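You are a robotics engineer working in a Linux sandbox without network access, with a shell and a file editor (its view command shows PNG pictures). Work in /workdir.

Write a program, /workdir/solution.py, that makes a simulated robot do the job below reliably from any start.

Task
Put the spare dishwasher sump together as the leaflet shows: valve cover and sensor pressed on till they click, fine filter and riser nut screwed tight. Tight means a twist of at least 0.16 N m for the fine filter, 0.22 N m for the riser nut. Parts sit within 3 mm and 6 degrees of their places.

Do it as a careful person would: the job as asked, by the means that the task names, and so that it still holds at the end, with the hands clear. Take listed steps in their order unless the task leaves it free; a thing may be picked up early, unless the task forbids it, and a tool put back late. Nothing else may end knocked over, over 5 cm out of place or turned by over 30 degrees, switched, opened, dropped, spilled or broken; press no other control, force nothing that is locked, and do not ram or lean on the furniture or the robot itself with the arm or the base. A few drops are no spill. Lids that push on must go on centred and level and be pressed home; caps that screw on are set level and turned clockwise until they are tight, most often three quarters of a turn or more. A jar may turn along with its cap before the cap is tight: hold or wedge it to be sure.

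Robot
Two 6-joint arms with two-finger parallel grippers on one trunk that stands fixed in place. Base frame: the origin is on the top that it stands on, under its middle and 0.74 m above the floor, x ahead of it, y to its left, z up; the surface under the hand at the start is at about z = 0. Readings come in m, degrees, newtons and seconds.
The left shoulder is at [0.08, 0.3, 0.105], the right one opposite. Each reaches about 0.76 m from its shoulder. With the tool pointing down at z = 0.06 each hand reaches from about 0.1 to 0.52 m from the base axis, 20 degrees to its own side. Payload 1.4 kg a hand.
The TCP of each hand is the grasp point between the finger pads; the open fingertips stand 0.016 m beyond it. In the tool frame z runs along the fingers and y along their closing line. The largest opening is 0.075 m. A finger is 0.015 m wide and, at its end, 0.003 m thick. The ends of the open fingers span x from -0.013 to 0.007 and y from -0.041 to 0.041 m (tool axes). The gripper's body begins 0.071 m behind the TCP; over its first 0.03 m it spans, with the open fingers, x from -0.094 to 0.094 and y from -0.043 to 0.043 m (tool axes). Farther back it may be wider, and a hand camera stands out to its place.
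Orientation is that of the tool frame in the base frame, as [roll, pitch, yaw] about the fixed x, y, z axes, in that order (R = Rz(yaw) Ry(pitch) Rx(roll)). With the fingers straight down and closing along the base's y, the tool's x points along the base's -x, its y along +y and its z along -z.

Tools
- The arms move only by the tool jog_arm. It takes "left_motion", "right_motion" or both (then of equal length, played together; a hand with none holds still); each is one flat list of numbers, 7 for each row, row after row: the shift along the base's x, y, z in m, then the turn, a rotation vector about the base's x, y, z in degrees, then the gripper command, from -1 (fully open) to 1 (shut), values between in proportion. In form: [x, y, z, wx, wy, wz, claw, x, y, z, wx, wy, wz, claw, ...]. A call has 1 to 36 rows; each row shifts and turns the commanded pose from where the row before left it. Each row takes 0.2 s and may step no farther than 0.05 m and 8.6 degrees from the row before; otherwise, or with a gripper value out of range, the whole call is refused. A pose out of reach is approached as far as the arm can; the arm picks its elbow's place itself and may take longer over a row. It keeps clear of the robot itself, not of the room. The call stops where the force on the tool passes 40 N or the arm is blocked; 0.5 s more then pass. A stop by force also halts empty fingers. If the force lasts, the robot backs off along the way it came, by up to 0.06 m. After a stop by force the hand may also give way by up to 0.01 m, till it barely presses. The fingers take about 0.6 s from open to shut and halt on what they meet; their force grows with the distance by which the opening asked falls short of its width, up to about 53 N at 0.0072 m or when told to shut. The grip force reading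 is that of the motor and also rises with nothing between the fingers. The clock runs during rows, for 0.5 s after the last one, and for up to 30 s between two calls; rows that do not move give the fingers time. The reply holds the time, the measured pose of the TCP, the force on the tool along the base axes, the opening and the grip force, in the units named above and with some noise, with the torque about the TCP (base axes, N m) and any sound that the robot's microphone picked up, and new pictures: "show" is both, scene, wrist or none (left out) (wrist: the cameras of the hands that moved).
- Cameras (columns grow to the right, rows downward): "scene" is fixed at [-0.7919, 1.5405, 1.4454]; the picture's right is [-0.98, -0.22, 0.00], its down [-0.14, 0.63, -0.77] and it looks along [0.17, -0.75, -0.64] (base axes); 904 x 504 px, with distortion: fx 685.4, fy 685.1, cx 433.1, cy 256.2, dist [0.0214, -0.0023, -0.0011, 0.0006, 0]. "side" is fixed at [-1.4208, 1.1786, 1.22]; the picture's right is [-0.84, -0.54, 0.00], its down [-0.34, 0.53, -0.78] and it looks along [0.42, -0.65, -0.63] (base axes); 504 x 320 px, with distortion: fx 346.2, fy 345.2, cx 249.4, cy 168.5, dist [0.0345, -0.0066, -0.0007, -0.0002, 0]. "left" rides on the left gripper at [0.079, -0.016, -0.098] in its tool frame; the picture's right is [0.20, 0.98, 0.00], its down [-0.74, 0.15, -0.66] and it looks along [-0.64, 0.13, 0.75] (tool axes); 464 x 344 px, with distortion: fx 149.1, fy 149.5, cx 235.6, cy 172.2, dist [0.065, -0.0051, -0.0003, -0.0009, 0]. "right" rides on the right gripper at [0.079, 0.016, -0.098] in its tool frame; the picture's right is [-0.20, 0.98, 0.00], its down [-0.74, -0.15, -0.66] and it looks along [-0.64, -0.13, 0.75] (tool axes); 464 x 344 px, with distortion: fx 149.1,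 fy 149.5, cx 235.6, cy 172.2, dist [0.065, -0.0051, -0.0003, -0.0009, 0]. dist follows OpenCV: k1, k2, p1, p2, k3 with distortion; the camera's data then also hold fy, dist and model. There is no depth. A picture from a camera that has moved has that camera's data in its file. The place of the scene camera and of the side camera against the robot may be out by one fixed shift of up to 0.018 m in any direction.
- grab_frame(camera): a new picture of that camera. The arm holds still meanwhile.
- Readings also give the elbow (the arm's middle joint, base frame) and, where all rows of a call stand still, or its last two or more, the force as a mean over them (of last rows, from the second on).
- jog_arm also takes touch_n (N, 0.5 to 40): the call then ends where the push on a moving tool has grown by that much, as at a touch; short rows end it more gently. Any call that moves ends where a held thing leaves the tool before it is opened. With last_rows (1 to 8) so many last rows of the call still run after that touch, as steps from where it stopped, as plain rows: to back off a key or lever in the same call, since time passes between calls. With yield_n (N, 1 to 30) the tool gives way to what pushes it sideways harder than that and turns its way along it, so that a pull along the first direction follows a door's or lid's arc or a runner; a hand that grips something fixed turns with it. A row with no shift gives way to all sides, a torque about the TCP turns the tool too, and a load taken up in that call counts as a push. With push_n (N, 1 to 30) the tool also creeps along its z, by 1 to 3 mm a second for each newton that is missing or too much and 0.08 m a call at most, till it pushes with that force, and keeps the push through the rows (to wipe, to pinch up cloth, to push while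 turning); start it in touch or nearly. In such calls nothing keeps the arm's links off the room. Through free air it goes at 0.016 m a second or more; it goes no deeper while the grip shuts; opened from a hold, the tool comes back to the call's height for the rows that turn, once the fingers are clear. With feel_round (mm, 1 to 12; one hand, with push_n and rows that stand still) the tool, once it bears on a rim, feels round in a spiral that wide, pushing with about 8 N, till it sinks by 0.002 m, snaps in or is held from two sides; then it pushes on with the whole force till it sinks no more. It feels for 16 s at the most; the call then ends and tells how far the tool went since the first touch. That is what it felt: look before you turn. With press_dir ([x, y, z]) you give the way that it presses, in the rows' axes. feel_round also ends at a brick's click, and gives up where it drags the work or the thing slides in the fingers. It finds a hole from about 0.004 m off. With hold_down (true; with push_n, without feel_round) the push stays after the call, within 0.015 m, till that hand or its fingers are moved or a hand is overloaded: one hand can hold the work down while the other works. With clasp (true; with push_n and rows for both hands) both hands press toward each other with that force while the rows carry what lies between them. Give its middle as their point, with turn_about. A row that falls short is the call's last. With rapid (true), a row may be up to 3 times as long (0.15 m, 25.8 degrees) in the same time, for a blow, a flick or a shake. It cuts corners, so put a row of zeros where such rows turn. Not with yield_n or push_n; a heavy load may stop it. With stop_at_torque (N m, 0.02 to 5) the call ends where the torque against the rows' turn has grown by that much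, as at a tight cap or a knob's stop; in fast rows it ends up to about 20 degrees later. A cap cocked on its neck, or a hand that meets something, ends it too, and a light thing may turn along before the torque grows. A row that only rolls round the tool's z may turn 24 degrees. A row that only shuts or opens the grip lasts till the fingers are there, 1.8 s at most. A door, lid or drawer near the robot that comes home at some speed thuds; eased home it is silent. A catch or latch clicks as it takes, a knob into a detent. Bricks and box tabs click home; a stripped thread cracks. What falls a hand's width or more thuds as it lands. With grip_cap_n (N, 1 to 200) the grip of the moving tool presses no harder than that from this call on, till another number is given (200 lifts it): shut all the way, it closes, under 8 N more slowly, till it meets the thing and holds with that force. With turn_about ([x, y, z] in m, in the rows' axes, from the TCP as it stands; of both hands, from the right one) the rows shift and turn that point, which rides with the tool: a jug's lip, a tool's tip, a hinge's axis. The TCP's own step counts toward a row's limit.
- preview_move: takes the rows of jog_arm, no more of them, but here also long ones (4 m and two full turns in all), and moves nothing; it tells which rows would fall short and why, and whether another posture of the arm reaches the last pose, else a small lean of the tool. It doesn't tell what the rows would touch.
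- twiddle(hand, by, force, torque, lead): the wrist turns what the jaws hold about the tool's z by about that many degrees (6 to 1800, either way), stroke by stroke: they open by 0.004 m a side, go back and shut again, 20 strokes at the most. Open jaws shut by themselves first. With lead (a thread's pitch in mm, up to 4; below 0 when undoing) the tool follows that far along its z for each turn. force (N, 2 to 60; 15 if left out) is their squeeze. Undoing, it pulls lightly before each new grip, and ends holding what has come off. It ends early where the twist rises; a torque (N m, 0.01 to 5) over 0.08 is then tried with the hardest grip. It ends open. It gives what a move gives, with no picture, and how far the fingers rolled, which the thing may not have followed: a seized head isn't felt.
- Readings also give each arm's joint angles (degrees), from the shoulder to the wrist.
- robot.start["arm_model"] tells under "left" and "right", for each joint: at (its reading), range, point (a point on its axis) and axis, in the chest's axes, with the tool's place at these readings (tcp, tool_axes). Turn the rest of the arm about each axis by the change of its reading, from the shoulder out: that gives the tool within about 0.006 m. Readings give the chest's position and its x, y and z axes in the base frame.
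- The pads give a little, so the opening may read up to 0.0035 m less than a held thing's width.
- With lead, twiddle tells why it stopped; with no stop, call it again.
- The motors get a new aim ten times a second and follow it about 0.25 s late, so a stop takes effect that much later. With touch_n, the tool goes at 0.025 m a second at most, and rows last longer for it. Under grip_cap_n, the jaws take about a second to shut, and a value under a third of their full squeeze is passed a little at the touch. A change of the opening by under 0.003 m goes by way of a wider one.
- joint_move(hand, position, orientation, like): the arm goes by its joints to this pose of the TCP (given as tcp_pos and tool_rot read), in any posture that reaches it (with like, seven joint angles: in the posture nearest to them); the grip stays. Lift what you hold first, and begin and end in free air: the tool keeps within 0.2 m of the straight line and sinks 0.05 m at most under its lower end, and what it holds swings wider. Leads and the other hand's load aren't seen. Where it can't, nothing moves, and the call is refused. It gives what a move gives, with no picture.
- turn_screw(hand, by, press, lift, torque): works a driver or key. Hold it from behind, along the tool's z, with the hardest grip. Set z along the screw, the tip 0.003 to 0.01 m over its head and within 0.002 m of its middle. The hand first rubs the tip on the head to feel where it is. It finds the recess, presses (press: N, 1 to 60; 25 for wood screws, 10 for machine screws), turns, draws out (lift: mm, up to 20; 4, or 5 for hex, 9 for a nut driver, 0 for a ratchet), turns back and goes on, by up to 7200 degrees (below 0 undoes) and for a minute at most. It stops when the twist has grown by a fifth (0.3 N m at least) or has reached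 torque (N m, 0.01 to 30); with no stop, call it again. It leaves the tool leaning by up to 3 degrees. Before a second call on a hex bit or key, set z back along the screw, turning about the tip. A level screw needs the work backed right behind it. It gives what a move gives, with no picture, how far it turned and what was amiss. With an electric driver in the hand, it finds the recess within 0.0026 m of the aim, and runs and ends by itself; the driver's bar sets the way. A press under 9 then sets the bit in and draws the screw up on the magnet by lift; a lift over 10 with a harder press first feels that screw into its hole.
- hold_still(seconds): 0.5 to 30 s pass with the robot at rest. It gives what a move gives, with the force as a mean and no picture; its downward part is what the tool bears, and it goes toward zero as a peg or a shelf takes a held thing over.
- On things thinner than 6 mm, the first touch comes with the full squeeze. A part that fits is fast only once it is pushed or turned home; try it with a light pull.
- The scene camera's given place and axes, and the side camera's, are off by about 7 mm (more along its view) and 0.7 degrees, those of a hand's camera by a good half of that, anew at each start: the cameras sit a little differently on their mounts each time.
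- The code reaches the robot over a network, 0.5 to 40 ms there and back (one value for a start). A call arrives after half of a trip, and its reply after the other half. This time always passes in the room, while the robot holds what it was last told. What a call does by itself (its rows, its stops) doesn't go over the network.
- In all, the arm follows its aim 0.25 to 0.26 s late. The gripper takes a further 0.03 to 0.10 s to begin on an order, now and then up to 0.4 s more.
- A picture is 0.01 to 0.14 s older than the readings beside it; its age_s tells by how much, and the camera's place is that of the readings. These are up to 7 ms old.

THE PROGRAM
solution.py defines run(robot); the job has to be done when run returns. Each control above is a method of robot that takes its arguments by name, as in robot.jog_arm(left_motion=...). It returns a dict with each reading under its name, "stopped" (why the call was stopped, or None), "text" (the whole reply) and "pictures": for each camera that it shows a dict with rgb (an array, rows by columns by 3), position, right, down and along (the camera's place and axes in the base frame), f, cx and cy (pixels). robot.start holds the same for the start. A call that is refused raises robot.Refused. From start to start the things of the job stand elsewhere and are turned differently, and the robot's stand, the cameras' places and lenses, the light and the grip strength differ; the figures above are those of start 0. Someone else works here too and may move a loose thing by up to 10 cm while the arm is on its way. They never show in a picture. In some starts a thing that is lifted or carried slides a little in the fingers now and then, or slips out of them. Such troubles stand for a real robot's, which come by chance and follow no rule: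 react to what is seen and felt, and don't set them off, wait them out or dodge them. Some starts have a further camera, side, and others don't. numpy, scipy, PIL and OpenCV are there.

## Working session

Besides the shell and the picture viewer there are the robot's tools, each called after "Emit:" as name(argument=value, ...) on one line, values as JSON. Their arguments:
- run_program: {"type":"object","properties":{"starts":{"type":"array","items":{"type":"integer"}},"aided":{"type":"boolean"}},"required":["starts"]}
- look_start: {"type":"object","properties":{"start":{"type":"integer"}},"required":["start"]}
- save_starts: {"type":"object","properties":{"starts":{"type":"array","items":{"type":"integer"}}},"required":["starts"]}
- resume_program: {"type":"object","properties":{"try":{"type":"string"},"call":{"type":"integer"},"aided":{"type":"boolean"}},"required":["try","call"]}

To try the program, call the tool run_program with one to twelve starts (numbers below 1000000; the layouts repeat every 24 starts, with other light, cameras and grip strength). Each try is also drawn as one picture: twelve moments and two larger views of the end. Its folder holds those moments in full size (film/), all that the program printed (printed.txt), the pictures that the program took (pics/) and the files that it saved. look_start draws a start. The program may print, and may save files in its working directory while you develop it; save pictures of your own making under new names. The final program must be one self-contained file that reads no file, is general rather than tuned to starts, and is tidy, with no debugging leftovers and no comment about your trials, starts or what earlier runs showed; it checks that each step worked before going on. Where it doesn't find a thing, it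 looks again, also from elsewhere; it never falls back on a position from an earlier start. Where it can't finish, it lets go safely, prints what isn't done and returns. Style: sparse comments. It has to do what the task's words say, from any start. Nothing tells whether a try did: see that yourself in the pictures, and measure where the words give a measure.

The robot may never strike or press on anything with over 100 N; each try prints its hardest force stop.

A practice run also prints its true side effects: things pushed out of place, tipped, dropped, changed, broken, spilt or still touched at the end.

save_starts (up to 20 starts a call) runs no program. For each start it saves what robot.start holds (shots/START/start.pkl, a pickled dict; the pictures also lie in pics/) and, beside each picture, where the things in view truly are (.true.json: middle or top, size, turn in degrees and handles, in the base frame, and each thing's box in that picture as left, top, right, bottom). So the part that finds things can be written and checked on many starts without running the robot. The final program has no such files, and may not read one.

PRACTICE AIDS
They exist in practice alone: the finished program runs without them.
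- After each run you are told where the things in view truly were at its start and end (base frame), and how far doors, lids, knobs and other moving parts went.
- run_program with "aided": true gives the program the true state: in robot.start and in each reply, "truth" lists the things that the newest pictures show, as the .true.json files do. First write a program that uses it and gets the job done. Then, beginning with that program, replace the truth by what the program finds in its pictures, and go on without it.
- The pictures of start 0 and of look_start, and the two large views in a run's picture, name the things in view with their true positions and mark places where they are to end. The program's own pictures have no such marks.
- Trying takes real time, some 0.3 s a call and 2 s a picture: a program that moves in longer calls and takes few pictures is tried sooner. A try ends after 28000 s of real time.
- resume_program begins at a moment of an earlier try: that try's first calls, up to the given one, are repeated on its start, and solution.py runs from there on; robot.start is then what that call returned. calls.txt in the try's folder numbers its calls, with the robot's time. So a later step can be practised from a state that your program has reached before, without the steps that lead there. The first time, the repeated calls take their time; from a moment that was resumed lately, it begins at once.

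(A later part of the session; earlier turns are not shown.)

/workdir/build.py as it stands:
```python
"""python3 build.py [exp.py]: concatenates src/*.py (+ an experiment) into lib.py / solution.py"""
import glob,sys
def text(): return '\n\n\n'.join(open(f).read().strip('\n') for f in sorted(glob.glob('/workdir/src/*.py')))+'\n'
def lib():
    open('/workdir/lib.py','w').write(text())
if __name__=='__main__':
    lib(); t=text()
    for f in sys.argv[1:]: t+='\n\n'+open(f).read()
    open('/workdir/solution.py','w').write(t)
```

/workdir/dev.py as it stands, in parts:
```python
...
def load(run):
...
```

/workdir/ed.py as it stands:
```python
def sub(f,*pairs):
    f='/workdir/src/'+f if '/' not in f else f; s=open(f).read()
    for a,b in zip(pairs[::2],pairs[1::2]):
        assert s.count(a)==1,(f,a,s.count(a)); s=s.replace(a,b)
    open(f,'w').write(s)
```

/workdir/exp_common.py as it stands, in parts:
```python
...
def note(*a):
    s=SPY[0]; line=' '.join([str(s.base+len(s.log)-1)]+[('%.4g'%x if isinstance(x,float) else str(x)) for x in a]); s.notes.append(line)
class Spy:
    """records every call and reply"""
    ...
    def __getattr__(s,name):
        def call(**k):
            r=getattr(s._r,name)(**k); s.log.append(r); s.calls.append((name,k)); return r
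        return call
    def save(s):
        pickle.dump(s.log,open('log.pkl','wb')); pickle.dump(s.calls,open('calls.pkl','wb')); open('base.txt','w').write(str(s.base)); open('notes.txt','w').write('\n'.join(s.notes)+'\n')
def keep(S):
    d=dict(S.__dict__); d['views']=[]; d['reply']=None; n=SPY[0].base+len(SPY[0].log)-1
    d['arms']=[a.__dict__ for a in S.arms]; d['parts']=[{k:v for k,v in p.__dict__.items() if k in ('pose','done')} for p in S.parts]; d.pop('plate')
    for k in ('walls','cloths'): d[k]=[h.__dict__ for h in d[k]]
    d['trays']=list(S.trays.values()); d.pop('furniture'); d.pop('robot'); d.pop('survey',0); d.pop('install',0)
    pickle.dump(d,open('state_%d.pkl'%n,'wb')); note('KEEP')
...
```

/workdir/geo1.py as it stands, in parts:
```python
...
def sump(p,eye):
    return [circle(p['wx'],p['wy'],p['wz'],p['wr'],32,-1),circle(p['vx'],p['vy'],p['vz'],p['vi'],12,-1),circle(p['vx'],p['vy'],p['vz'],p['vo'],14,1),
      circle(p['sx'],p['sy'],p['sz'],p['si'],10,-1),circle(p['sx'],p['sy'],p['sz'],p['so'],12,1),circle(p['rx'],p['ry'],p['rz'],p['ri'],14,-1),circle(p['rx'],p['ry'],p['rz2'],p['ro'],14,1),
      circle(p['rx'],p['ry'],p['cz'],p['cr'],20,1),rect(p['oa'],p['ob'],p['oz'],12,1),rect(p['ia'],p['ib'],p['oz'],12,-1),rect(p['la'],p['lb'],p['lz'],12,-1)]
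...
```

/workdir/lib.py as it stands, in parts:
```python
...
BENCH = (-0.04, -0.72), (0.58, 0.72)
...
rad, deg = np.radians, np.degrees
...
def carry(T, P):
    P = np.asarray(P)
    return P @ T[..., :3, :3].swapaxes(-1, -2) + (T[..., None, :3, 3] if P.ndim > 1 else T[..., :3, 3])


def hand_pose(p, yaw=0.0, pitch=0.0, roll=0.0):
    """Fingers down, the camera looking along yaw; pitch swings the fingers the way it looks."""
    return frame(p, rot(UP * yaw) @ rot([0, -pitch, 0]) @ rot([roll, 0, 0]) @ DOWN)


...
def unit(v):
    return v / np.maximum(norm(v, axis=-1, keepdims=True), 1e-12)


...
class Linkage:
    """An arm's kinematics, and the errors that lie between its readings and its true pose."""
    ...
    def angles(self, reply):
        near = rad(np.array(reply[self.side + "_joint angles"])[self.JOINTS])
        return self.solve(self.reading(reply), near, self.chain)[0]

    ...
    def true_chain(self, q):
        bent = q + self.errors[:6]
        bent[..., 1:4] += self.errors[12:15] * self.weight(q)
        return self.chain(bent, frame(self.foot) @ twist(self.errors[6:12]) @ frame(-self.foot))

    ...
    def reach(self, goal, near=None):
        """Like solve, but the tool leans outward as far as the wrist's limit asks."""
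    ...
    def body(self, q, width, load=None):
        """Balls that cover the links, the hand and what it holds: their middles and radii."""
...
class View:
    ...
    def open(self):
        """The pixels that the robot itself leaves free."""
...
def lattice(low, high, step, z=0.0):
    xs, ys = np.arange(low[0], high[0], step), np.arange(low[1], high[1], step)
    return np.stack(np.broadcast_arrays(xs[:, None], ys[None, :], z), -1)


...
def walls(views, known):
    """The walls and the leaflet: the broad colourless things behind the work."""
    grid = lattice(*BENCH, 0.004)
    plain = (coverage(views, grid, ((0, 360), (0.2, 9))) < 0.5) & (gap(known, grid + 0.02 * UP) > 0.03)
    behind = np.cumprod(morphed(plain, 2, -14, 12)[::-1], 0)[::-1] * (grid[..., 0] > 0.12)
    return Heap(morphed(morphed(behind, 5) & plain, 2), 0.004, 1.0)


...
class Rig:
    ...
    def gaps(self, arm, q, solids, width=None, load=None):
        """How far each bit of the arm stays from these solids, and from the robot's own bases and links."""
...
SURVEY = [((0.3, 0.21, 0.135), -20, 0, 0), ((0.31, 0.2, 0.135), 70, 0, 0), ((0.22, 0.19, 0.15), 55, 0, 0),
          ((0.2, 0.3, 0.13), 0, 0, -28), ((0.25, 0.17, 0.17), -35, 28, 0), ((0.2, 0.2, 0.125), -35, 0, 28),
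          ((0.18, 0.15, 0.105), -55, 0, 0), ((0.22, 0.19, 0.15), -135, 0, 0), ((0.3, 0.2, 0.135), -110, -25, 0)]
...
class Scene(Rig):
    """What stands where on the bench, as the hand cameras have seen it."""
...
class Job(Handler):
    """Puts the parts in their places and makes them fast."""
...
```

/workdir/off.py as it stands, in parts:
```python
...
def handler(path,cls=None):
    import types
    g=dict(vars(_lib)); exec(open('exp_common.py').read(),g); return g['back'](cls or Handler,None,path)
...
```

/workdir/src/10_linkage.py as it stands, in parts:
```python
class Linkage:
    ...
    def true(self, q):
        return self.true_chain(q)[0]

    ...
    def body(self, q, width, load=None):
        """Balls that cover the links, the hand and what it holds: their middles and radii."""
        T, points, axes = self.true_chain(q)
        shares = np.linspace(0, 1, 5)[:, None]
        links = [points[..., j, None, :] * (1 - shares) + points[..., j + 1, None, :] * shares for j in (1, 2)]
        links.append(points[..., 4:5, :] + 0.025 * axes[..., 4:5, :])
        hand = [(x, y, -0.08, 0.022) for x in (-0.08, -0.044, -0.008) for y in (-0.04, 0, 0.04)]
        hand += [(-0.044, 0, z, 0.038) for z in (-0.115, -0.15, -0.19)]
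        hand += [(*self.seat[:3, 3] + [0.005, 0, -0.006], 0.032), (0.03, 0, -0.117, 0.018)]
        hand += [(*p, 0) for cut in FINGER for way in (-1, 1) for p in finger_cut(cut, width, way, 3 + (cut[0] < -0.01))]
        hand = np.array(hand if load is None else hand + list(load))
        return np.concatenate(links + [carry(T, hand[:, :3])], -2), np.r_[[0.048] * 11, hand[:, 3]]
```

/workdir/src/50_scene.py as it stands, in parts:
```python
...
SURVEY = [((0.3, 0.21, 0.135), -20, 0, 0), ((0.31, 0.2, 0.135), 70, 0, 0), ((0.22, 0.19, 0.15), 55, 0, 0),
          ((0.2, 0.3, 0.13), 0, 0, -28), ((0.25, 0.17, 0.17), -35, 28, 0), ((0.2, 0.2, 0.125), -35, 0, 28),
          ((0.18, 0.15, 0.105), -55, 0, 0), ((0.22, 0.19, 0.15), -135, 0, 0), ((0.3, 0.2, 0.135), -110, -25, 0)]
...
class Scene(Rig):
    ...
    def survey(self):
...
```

```bash
cd /workdir; cat > t21.py <<'E'
from off import *
np.set_printoptions(precision=3)
for run,src,calls in (('024_start25','024_start25',[5,7,8,9]),('025_start28','025_start28',[7,8]),('024_start25','023_start25',[7])):
    st=sorted(glob.glob(f'runs/{run}/state_*.pkl'),key=lambda s:int(s.split('_')[-1][:-4]))[0]
    S=handler(st); L=pickle.load(open(f'runs/{src}/log.pkl','rb')); np.set_printoptions(precision=3)
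    G=lattice(*BENCH,0.004); w=S.walls[0].away<0
    pts=np.array([G[np.argmax(w[:,j]),j,:2] for j in range(w.shape[1]) if w[:,j].any() and -0.5<G[0,j,1]<-0.28])
    c=np.polyfit(pts[:,1],pts[:,0],1); print(run,'sump',S.sump[:2,3],'wall',c,np.median(pts[:,0]-pts[:,1]))
    n=unit(np.array([1,-c[0],0])); d=c[1]*n[0]
    a=S.arms[1]
    for i in calls:
        q=a.angles(L[i]); T,P,A=a.true_chain(q)
        print(i,deg(q).round(),'dist of joints',(d-P@n),'axes.n',A@n, 'blade',d-carry(T,[-0.094,0,-0.07])@n)
        if i==7: print(P,A)
    print([l for l in L[7]['text'].split('\n') if 'leant' in l])
L=pickle.load(open('runs/006_start1/log.pkl','rb'))
a=Linkage(L[0],'right')
for i in range(9,15):
    q=a.angles(L[i]); T,P,A=a.true_chain(q); n=unit(np.array([1,-1,0.])); d=0.735*n[0]
    print(i,deg(q).round(),'dist of joints',(d-P@n),'axes.n',A@n, 'blade',d-carry(T,[-0.094,0,-0.07])@n,[l for l in L[i]['text'].split('\n') if 'leant' in l])
E
python3 t21.py | cut -c1-250 | head -70
```

```text
024_start25 sump [0.244 0.202] wall [1.034 0.749] 0.7359999999999993
5 [ 21. -16. 113.  83.  90.  77.] dist of joints [0.26  0.253 0.286 0.188 0.171 0.188] axes.n [-0.018 -0.919 -0.919 -0.919 -0.394 -0.029] blade 0.14008477857745932
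7 [-21. -14. 119.  85.  65. -25.] dist of joints [0.26  0.243 0.303 0.073 0.05  0.097] axes.n [-0.018 -0.415 -0.415 -0.415 -0.895 -0.336] blade 0.08299509562749197
[[ 0.063 -0.302  0.062]
 [ 0.08  -0.309  0.104]
 [ 0.018 -0.286  0.359]
 [ 0.253 -0.378  0.352]
 [ 0.277 -0.387  0.272]
 [ 0.242 -0.355  0.248]] [[-0.024  0.002  1.   ]
 [ 0.365  0.931  0.007]
 [ 0.365  0.931  0.007]
 [ 0.365  0.931  0.007]
 [-0.918  0.358  0.173]
 [ 0.031  0.498 -0.867]]
8 [-21. -14. 119.  85.  65. -25.] dist of joints [0.26  0.243 0.303 0.073 0.05  0.097] axes.n [-0.018 -0.415 -0.415 -0.415 -0.896 -0.335] blade 0.08291417922312683
9 [ 32. -25. 116.  61.  88.  -2.] dist of joints [0.26  0.257 0.286 0.232 0.216 0.222] axes.n [-0.018 -0.975 -0.975 -0.975 -0.187  0.035] blade 0.21191925208210222
['the right forearm leant on something, up to 17 N']
025_start28 sump [0.279 0.189] wall [1.106 0.782] 0.7399999999999993
7 [-22. -13. 119.  85.  65. -25.] dist of joints [0.258 0.24  0.295 0.069 0.047 0.093] axes.n [-0.01  -0.444 -0.444 -0.444 -0.88  -0.334] blade 0.08061922500333812
[[ 0.066 -0.3    0.063]
 [ 0.084 -0.307  0.104]
 [ 0.027 -0.286  0.361]
 [ 0.261 -0.378  0.348]
 [ 0.285 -0.387  0.268]
 [ 0.248 -0.357  0.244]] [[-0.015 -0.     1.   ]
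 [ 0.367  0.93   0.006]
 [ 0.367  0.93   0.006]
 [ 0.367  0.93   0.006]
 [-0.915  0.36   0.184]
 [-0.005  0.446 -0.895]]
8 [-22. -13. 119.  85.  65. -25.] dist of joints [0.258 0.24  0.295 0.069 0.047 0.093] axes.n [-0.01  -0.445 -0.445 -0.445 -0.88  -0.333] blade 0.08069714387166438
['the right forearm leant on something, up to 8 N']
024_start25 sump [0.244 0.202] wall [1.034 0.749] 0.7359999999999993
7 [-21. -14. 119.  85.  65. -25.] dist of joints [0.26  0.243 0.302 0.073 0.05  0.097] axes.n [-0.018 -0.418 -0.418 -0.418 -0.895 -0.337] blade 0.08318451972565388
[[ 0.063 -0.302  0.062]
 [ 0.08  -0.309  0.104]
 [ 0.018 -0.286  0.359]
 [ 0.253 -0.378  0.351]
 [ 0.278 -0.387  0.271]
 [ 0.242 -0.355  0.247]] [[-0.024  0.002  1.   ]
 [ 0.362  0.932  0.007]
 [ 0.362  0.932  0.007]
 [ 0.362  0.932  0.007]
 [-0.919  0.356  0.172]
 [ 0.032  0.499 -0.866]]
['the right forearm leant on something, up to 9 N']
9 [ 52.  -8. 116.  79. 111.  18.] dist of joints [0.265 0.268 0.263 0.292 0.295 0.278] axes.n [ 0.    -0.994 -0.994 -0.994  0.113  0.374] blade 0.24617483047161898 []
10 [ -9. -10. 118.  79.  69. -21.] dist of joints [0.265 0.249 0.287 0.083 0.059 0.101] axes.n [ 0.    -0.586 -0.586 -0.586 -0.804 -0.301] blade 0.091008377413699 []
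11 [-18. -14. 116.  86.  85. -57.] dist of joints [0.265 0.248 0.304 0.078 0.052 0.093] axes.n [ 0.    -0.447 -0.447 -0.447 -0.887 -0.155] blade 0.09645731764656523 ['the right forearm leant on something, up to 14 N']
12 [-21. -14. 115.  90.  86. -39.] dist of joints [0.265 0.247 0.305 0.075 0.052 0.094] axes.n [ 0.    -0.405 -0.405 -0.405 -0.899 -0.189] blade 0.08275250027806375 ['the right forearm leant on something, up to 28 N']
13 [-22. -15. 115.  90.  86. -30.] dist of joints [0.265 0.247 0.309 0.077 0.054 0.096] axes.n [ 0.    -0.391 -0.391 -0.391 -0.906 -0.189] blade 0.07801576002917537 ['the right forearm leant on something, up to 29 N']
14 [-22. -15. 115.  89.  86. -30.] dist of joints [0.265 0.247 0.309 0.077 0.053 0.095] axes.n [ 0.    -0.391 -0.391 -0.391 -0.907 -0.183] blade 0.07676006557483595 []
```

```bash
cd /workdir; cat > t21.py <<'E'
from off import *
np.set_printoptions(precision=3)
L=pickle.load(open('runs/024_start25/log.pkl','rb'))
for s in ('left','right'):
    a=Linkage(L[0],s); print(s,a.axes,a.points,deg(a.limits),a.tool,sep='\n')
E
python3 t21.py | cut -c1-250 | head -70; python3 - <<'E'
import cv2
im=cv2.imread('/workdir/start0/pics/000_scene.png'); c=im[20:230,130:420]; cv2.imwrite('/workdir/v/a.png',cv2.resize(c,None,fx=3.5,fy=3.5,interpolation=cv2.INTER_CUBIC))
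E
```

```text
left
[[ 0.     0.    -1.   ]
 [ 0.006  1.     0.   ]
 [ 0.006  1.     0.   ]
 [ 0.006  1.     0.   ]
 [ 1.    -0.007 -0.027]
 [ 0.027  0.004  1.   ]]
[[0.06  0.3   0.064]
 [0.08  0.3   0.105]
 [0.195 0.299 0.343]
 [0.447 0.297 0.358]
 [0.484 0.297 0.283]
 [0.444 0.297 0.249]]
[[-148.  173.]
 [ -88.  118.]
 [   2.  175.]
 [ -88.   88.]
 [   2.  178.]
 [-118.  118.]]
[[-1.     0.    -0.027  0.396]
 [ 0.     1.    -0.004  0.297]
 [ 0.027 -0.004 -1.     0.119]
 [ 0.     0.     0.     1.   ]]
right
[[ 0.     0.     1.   ]
 [-0.196  0.981  0.   ]
 [-0.196  0.981  0.   ]
 [-0.196  0.981  0.   ]
 [-0.98  -0.196  0.023]
 [-0.023 -0.004 -1.   ]]
[[ 0.06  -0.3    0.064]
 [ 0.079 -0.296  0.105]
 [ 0.101 -0.292  0.368]
 [ 0.349 -0.242  0.365]
 [ 0.386 -0.235  0.29 ]
 [ 0.346 -0.243  0.256]]
[[-148.  173.]
 [ -88.  118.]
 [   2.  175.]
 [ -88.   88.]
 [   2.  178.]
 [-118.  118.]]
[[-1.    -0.    -0.023  0.299]
 [-0.     1.    -0.004 -0.243]
 [ 0.023 -0.004 -1.     0.126]
 [ 0.     0.     0.     1.   ]]
```

View /workdir/v/a.png

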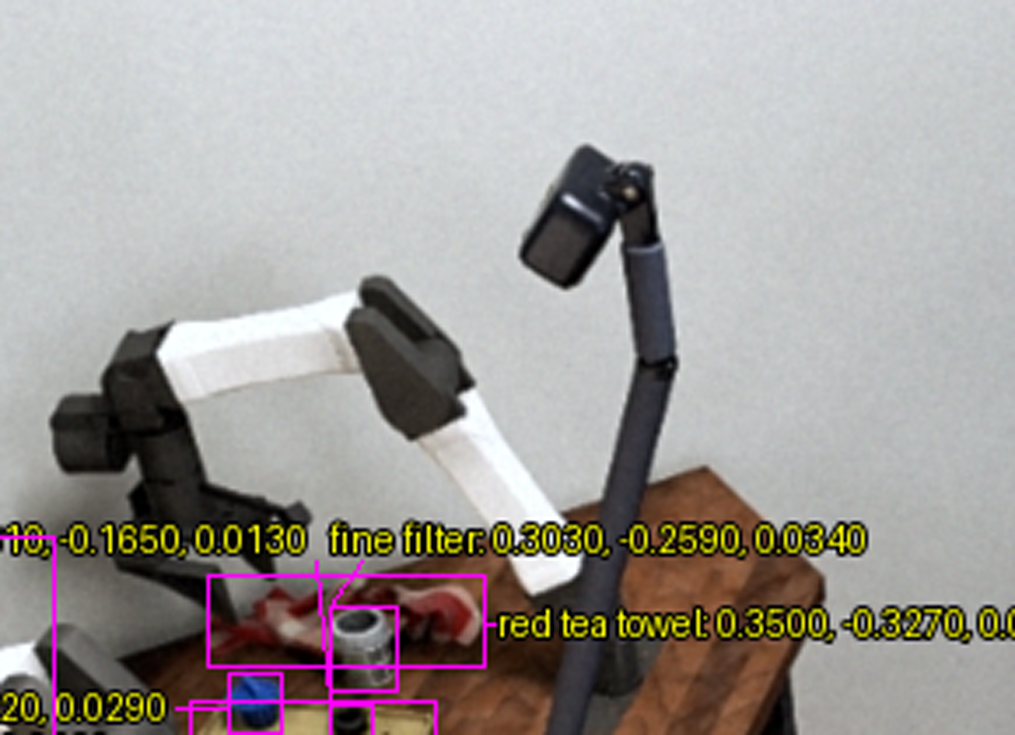

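```bash
cd /workdir; cat ed.py; python3 - <<'E'
from ed import sub
sub('10_linkage.py',"points[..., 4:5, :] + 0.025 * axes[..., 4:5, :]","points[..., 4:5, :] + 0.02 * self.sign * axes[..., 4:5, :]")
E
cat > t21.py <<'E'
from off import *
np.set_printoptions(precision=3)
for n in range(24):
    d=f'shots/{n}'
    T={}
    for f in glob.glob(d+'/pics/*.true.json')+glob.glob(d+'/*.true.json'):
        j=json.load(open(f)); j=j if isinstance(j,list) else j.get('things',j)
        for t in j: T[t['name']]=t
    if n==0: print(T.keys())
    s=[t for k,t in T.items() if 'sump' in k and 'leaf' not in k]; l=[t for k,t in T.items() if 'leaf' in k]
    print(n,[t.get('centre') for t in s+l],[t.get('turn') for t in s+l])
E
python3 t21.py | cut -c1-250
```

```text
def sub(f,*pairs):
    f='/workdir/src/'+f if '/' not in f else f; s=open(f).read()
    for a,b in zip(pairs[::2],pairs[1::2]):
        assert s.count(a)==1,(f,a,s.count(a)); s=s.replace(a,b)
    open(f,'w').write(s)
dict_keys(['spare sump unit', 'valve ball', 'riser seal', 'sieve plate', 'coarse strainer', 'valve cover', 'water sensor', 'fine filter', 'riser nut', 'red tea towel', 'blue parts tray', 'beige parts tray', 'sump leaflet', 'green glass cloth', 'beige
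0 [[0.319, 0.159, 0.041], [0.61, 0.17, 0.133]] [None, None]
1 [[0.262, 0.201, 0.041], [0.55, 0.191, 0.133]] [None, None]
2 [[0.295, 0.152, 0.041], [0.586, 0.156, 0.133]] [None, None]
3 [[0.3, 0.156, 0.041], [0.586, 0.156, 0.133]] [None, None]
4 [[0.287, 0.192, 0.041], [0.55, 0.191, 0.133]] [None, None]
5 [[0.313, 0.155, 0.041], [0.599, 0.165, 0.133]] [None, None]
6 [[0.295, -0.202, 0.041]] [None]
7 [[0.321, 0.152, 0.041], [0.586, 0.156, 0.133]] [None, None]
8 [[0.315, 0.158, 0.041], [0.586, 0.156, 0.133]] [None, None]
9 [[0.352, 0.191, 0.041], [0.621, 0.191, 0.133]] [None, None]
10 [[0.307, 0.01, 0.041], [0.586, 0.014, 0.133]] [None, None]
11 [[0.352, 0.191, 0.041], [0.626, 0.193, 0.133]] [None, None]
12 [[0.352, 0.191, 0.041], [0.621, 0.191, 0.133]] [None, None]
13 [[0.315, 0.167, 0.041], [0.586, 0.156, 0.133]] [None, None]
14 [[0.323, 0.159, 0.041], [0.604, 0.172, 0.133]] [None, None]
15 [[0.316, 0.156, 0.041], [0.586, 0.156, 0.133]] [None, None]
16 [[0.352, 0.191, 0.041], [0.621, 0.191, 0.133]] [None, None]
17 [[0.316, -0.127, 0.041], [0.586, -0.127, 0.133]] [None, None]
18 [[0.31, 0.151, 0.041], [0.586, 0.156, 0.133]] [None, None]
19 [[0.341, 0.198, 0.041], [0.621, 0.191, 0.133]] [None, None]
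20 [[0.32, 0.166, 0.041], [0.586, 0.156, 0.133]] [None, None]
21 [[0.329, 0.127, 0.041], [0.621, 0.12, 0.133]] [None, None]
22 [[0.33, 0.189, 0.041], [0.621, 0.191, 0.133]] [None, None]
23 [[0.333, 0.198, 0.041], [0.621, 0.191, 0.133]] [None, None]
```

```bash
cd /workdir; cat > t21.py <<'E'
from off import *
np.set_printoptions(precision=3)
def check(SURVEY):
  for run in ('024_start25',):
    L=pickle.load(open(f'runs/{run}/log.pkl','rb'))
    class R: start=L[0]
    S=Scene(R); a=S.arms[1]; q=a.q
    for (x,y,z),yaw,pitch,roll in SURVEY:
        g,ok=a.reach(hand_pose((x,a.sign*y,z),*rad([a.sign*yaw,pitch,a.sign*roll]))); path=np.linspace(q,g,20); q=g
        m,r=a.body(path,0.075); wall=((0.733-m[...,0]+m[...,1])/2**.5-r).min(1)
        print(ok,deg(g).round(),'wall',wall.min().round(3),wall[-1].round(3),'own',S.gaps(a,path,S.furniture).min().round(3),'low',(m[...,2]-r)[:,10:].min().round(3),'mid',(-m[...,1]-r).min().round(3))
check(SURVEY)
s=list(SURVEY); s[3]=((0.21,0.225,0.13),-10,0,-28); print(); check(s)
for n in range(24):
    st=pickle.load(open(f'shots/{n}/start.pkl','rb')); print(n,st['left_tcp_pos'],st['right_tcp_pos'],end=' | ')
E
python3 t21.py | cut -c1-1500
```

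```text
True [20.  6. 96. 78. 90.  0.] wall 0.02 0.062 own 0.068 low 0.11 mid 0.12
True [ 12.  -0. 102.  78.  90.  82.] wall 0.038 0.038 own 0.068 low 0.119 mid 0.084
True [ 22. -16. 112.  83.  90.  77.] wall 0.038 0.114 own 0.091 low 0.119 mid 0.078
True [-23. -12. 119.  85.  64. -26.] wall -0.024 -0.024 own 0.001 low 0.097 mid 0.081
True [ 34. -24. 115.  61.  90.  -1.] wall -0.024 0.15 own 0.003 low 0.097 mid 0.088
True [ 55.  -6. 115.  81. 116.  23.] wall 0.15 0.191 own 0.032 low 0.092 mid 0.015
True [ 52.  -8. 116.  71.  90.  -3.] wall 0.191 0.214 own 0.032 low 0.087 mid 0.015
True [ 48. -17. 114.  84.  90. -87.] wall 0.113 0.113 own 0.031 low 0.089 mid 0.019
True [ 45.   7. 103.  81. 112. -63.] wall 0.107 0.11 own 0.088 low 0.118 mid 0.007

True [20.  6. 96. 78. 90.  0.] wall 0.02 0.062 own 0.068 low 0.11 mid 0.12
True [ 12.  -0. 102.  78.  90.  82.] wall 0.038 0.038 own 0.068 low 0.119 mid 0.084
True [ 22. -16. 112.  83.  90.  77.] wall 0.038 0.114 own 0.091 low 0.119 mid 0.078
True [  2. -13. 119.  78.  62.  -9.] wall 0.033 0.033 own 0.016 low 0.097 mid 0.081
True [ 34. -24. 115.  61.  90.  -1.] wall 0.033 0.15 own 0.016 low 0.097 mid 0.088
True [ 55.  -6. 115.  81. 116.  23.] wall 0.15 0.191 own 0.032 low 0.092 mid 0.015
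True [ 52.  -8. 116.  71.  90.  -3.] wall 0.191 0.214 own 0.032 low 0.087 mid 0.015
True [ 48. -17. 114.  84.  90. -87.] wall 0.113 0.113 own 0.031 low 0.089 mid 0.019
True [ 45.   7. 103.  81. 112. -63.] wall 0.107 0.11 own 0.088 low 0.118 mid 0.007
0 [0.3968, 0.2971, 0.1138] [0.3877, -0.2209, 0.1214] | 1 [0.3967, 0.2969, 0.1193] [0.2991, -0.2436, 0.1258] | 2 [0.3979, 0.2967, 0.1024] [0.3876, -0.2207, 0.1249] | 3 [0.3969, 0.2967, 0.1158] [0.386, -0.2206, 0.1229] | 4 [0.399, 0.297, 0.1237] [0.2993, -0.2431, 0.1255] | 5 [0.3974, 0.2984, 0.1042] [0.3881, -0.2207, 0.1212] | 6 [0.3872, 0.2206, 0.1272] [0.159, -0.5415, 0.1257] | 7 [0.3972, 0.2972, 0.1164] [0.3874, -0.221, 0.124] | 8 [0.3985, 0.297, 0.1124] [0.3881, -0.2206, 0.1208] | 9 [0.3971, 0.2969, 0.1137] [0.388, -0.2203, 0.12] | 10 [0.3972, 0.2967, 0.1138] [0.3978, -0.2978, 0.1201] | 11 [0.3969, 0.2969, 0.113] [0.3885, -0.2206, 0.1203] | 12 [0.397, 0.2971, 0.1118] [0.3883, -0.2208, 0.1194] | 13 [0.3984, 0.2966, 0.1121] [0.3877, -0.2205, 0.1193] | 14 [0.3975, 0.2974, 0.1177] [0.3875, -0.2206, 0.1246] | 15 [0.3966, 0.2973, 0.1166] [0.3885, -0.2199, 0.1206] | 16 [0.3971, 0.2966, 0.1143] [0.3873, -0.2207, 0.1216] | 17 [0.3871, 0.2209, 0.1336] [0.1875, -0.628, 0.1203] | 18 [0.3973, 0.2975, 0.1135] [0.388, -0.2201, 0.1202] | 19 [0.3967, 0.2969, 0.1129] [0.3886, -0.2204, 0.1199] | 20 [0.3971, 0.2972, 0.1134] [0.3888, -0.2208, 0.1206] | 21 [0.3976, 0.297, 0.1136] [0.3978, -0.297, 0.1209] | 22 [0.3983, 0.2967, 0.1167] [0.3891, -0.2206, 0.1275] | 23 [0.3978, 0.2969, 0.1076] [0.388, -0.2212, 0.1211] | 
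```

```bash
cd /workdir; python3 - <<'E'
from ed import sub
sub('50_scene.py',"((0.2, 0.3, 0.13), 0, 0, -28)","((0.21, 0.225, 0.13), -10, 0, -28)")
sub('/workdir/exp_common.py',"s.calls.append((name,k)); return r","s.calls.append((name,k)); [note('STOP',l) for l in r['text'].split('\\n') if 'leant' in l]; return r")
E
cat > exp_survey.py <<'E'
def run(robot):
    robot=Spy(robot); t0=time.time()
    try:
        S=Job(robot); S.survey(); keep(S)
        pickle.dump(([a.errors for a in S.arms],[v.slop for v in S.views]),open('cal.pkl','wb'))
        print('missing',[p.name for p in S.parts if p.pose is None])
    except Exception: print(traceback.format_exc())
    finally: note('END',round(time.time()-t0),round(time.process_time())); robot.save()
E
python3 build.py exp_common.py exp_survey.py
```

```text
(no output)
```

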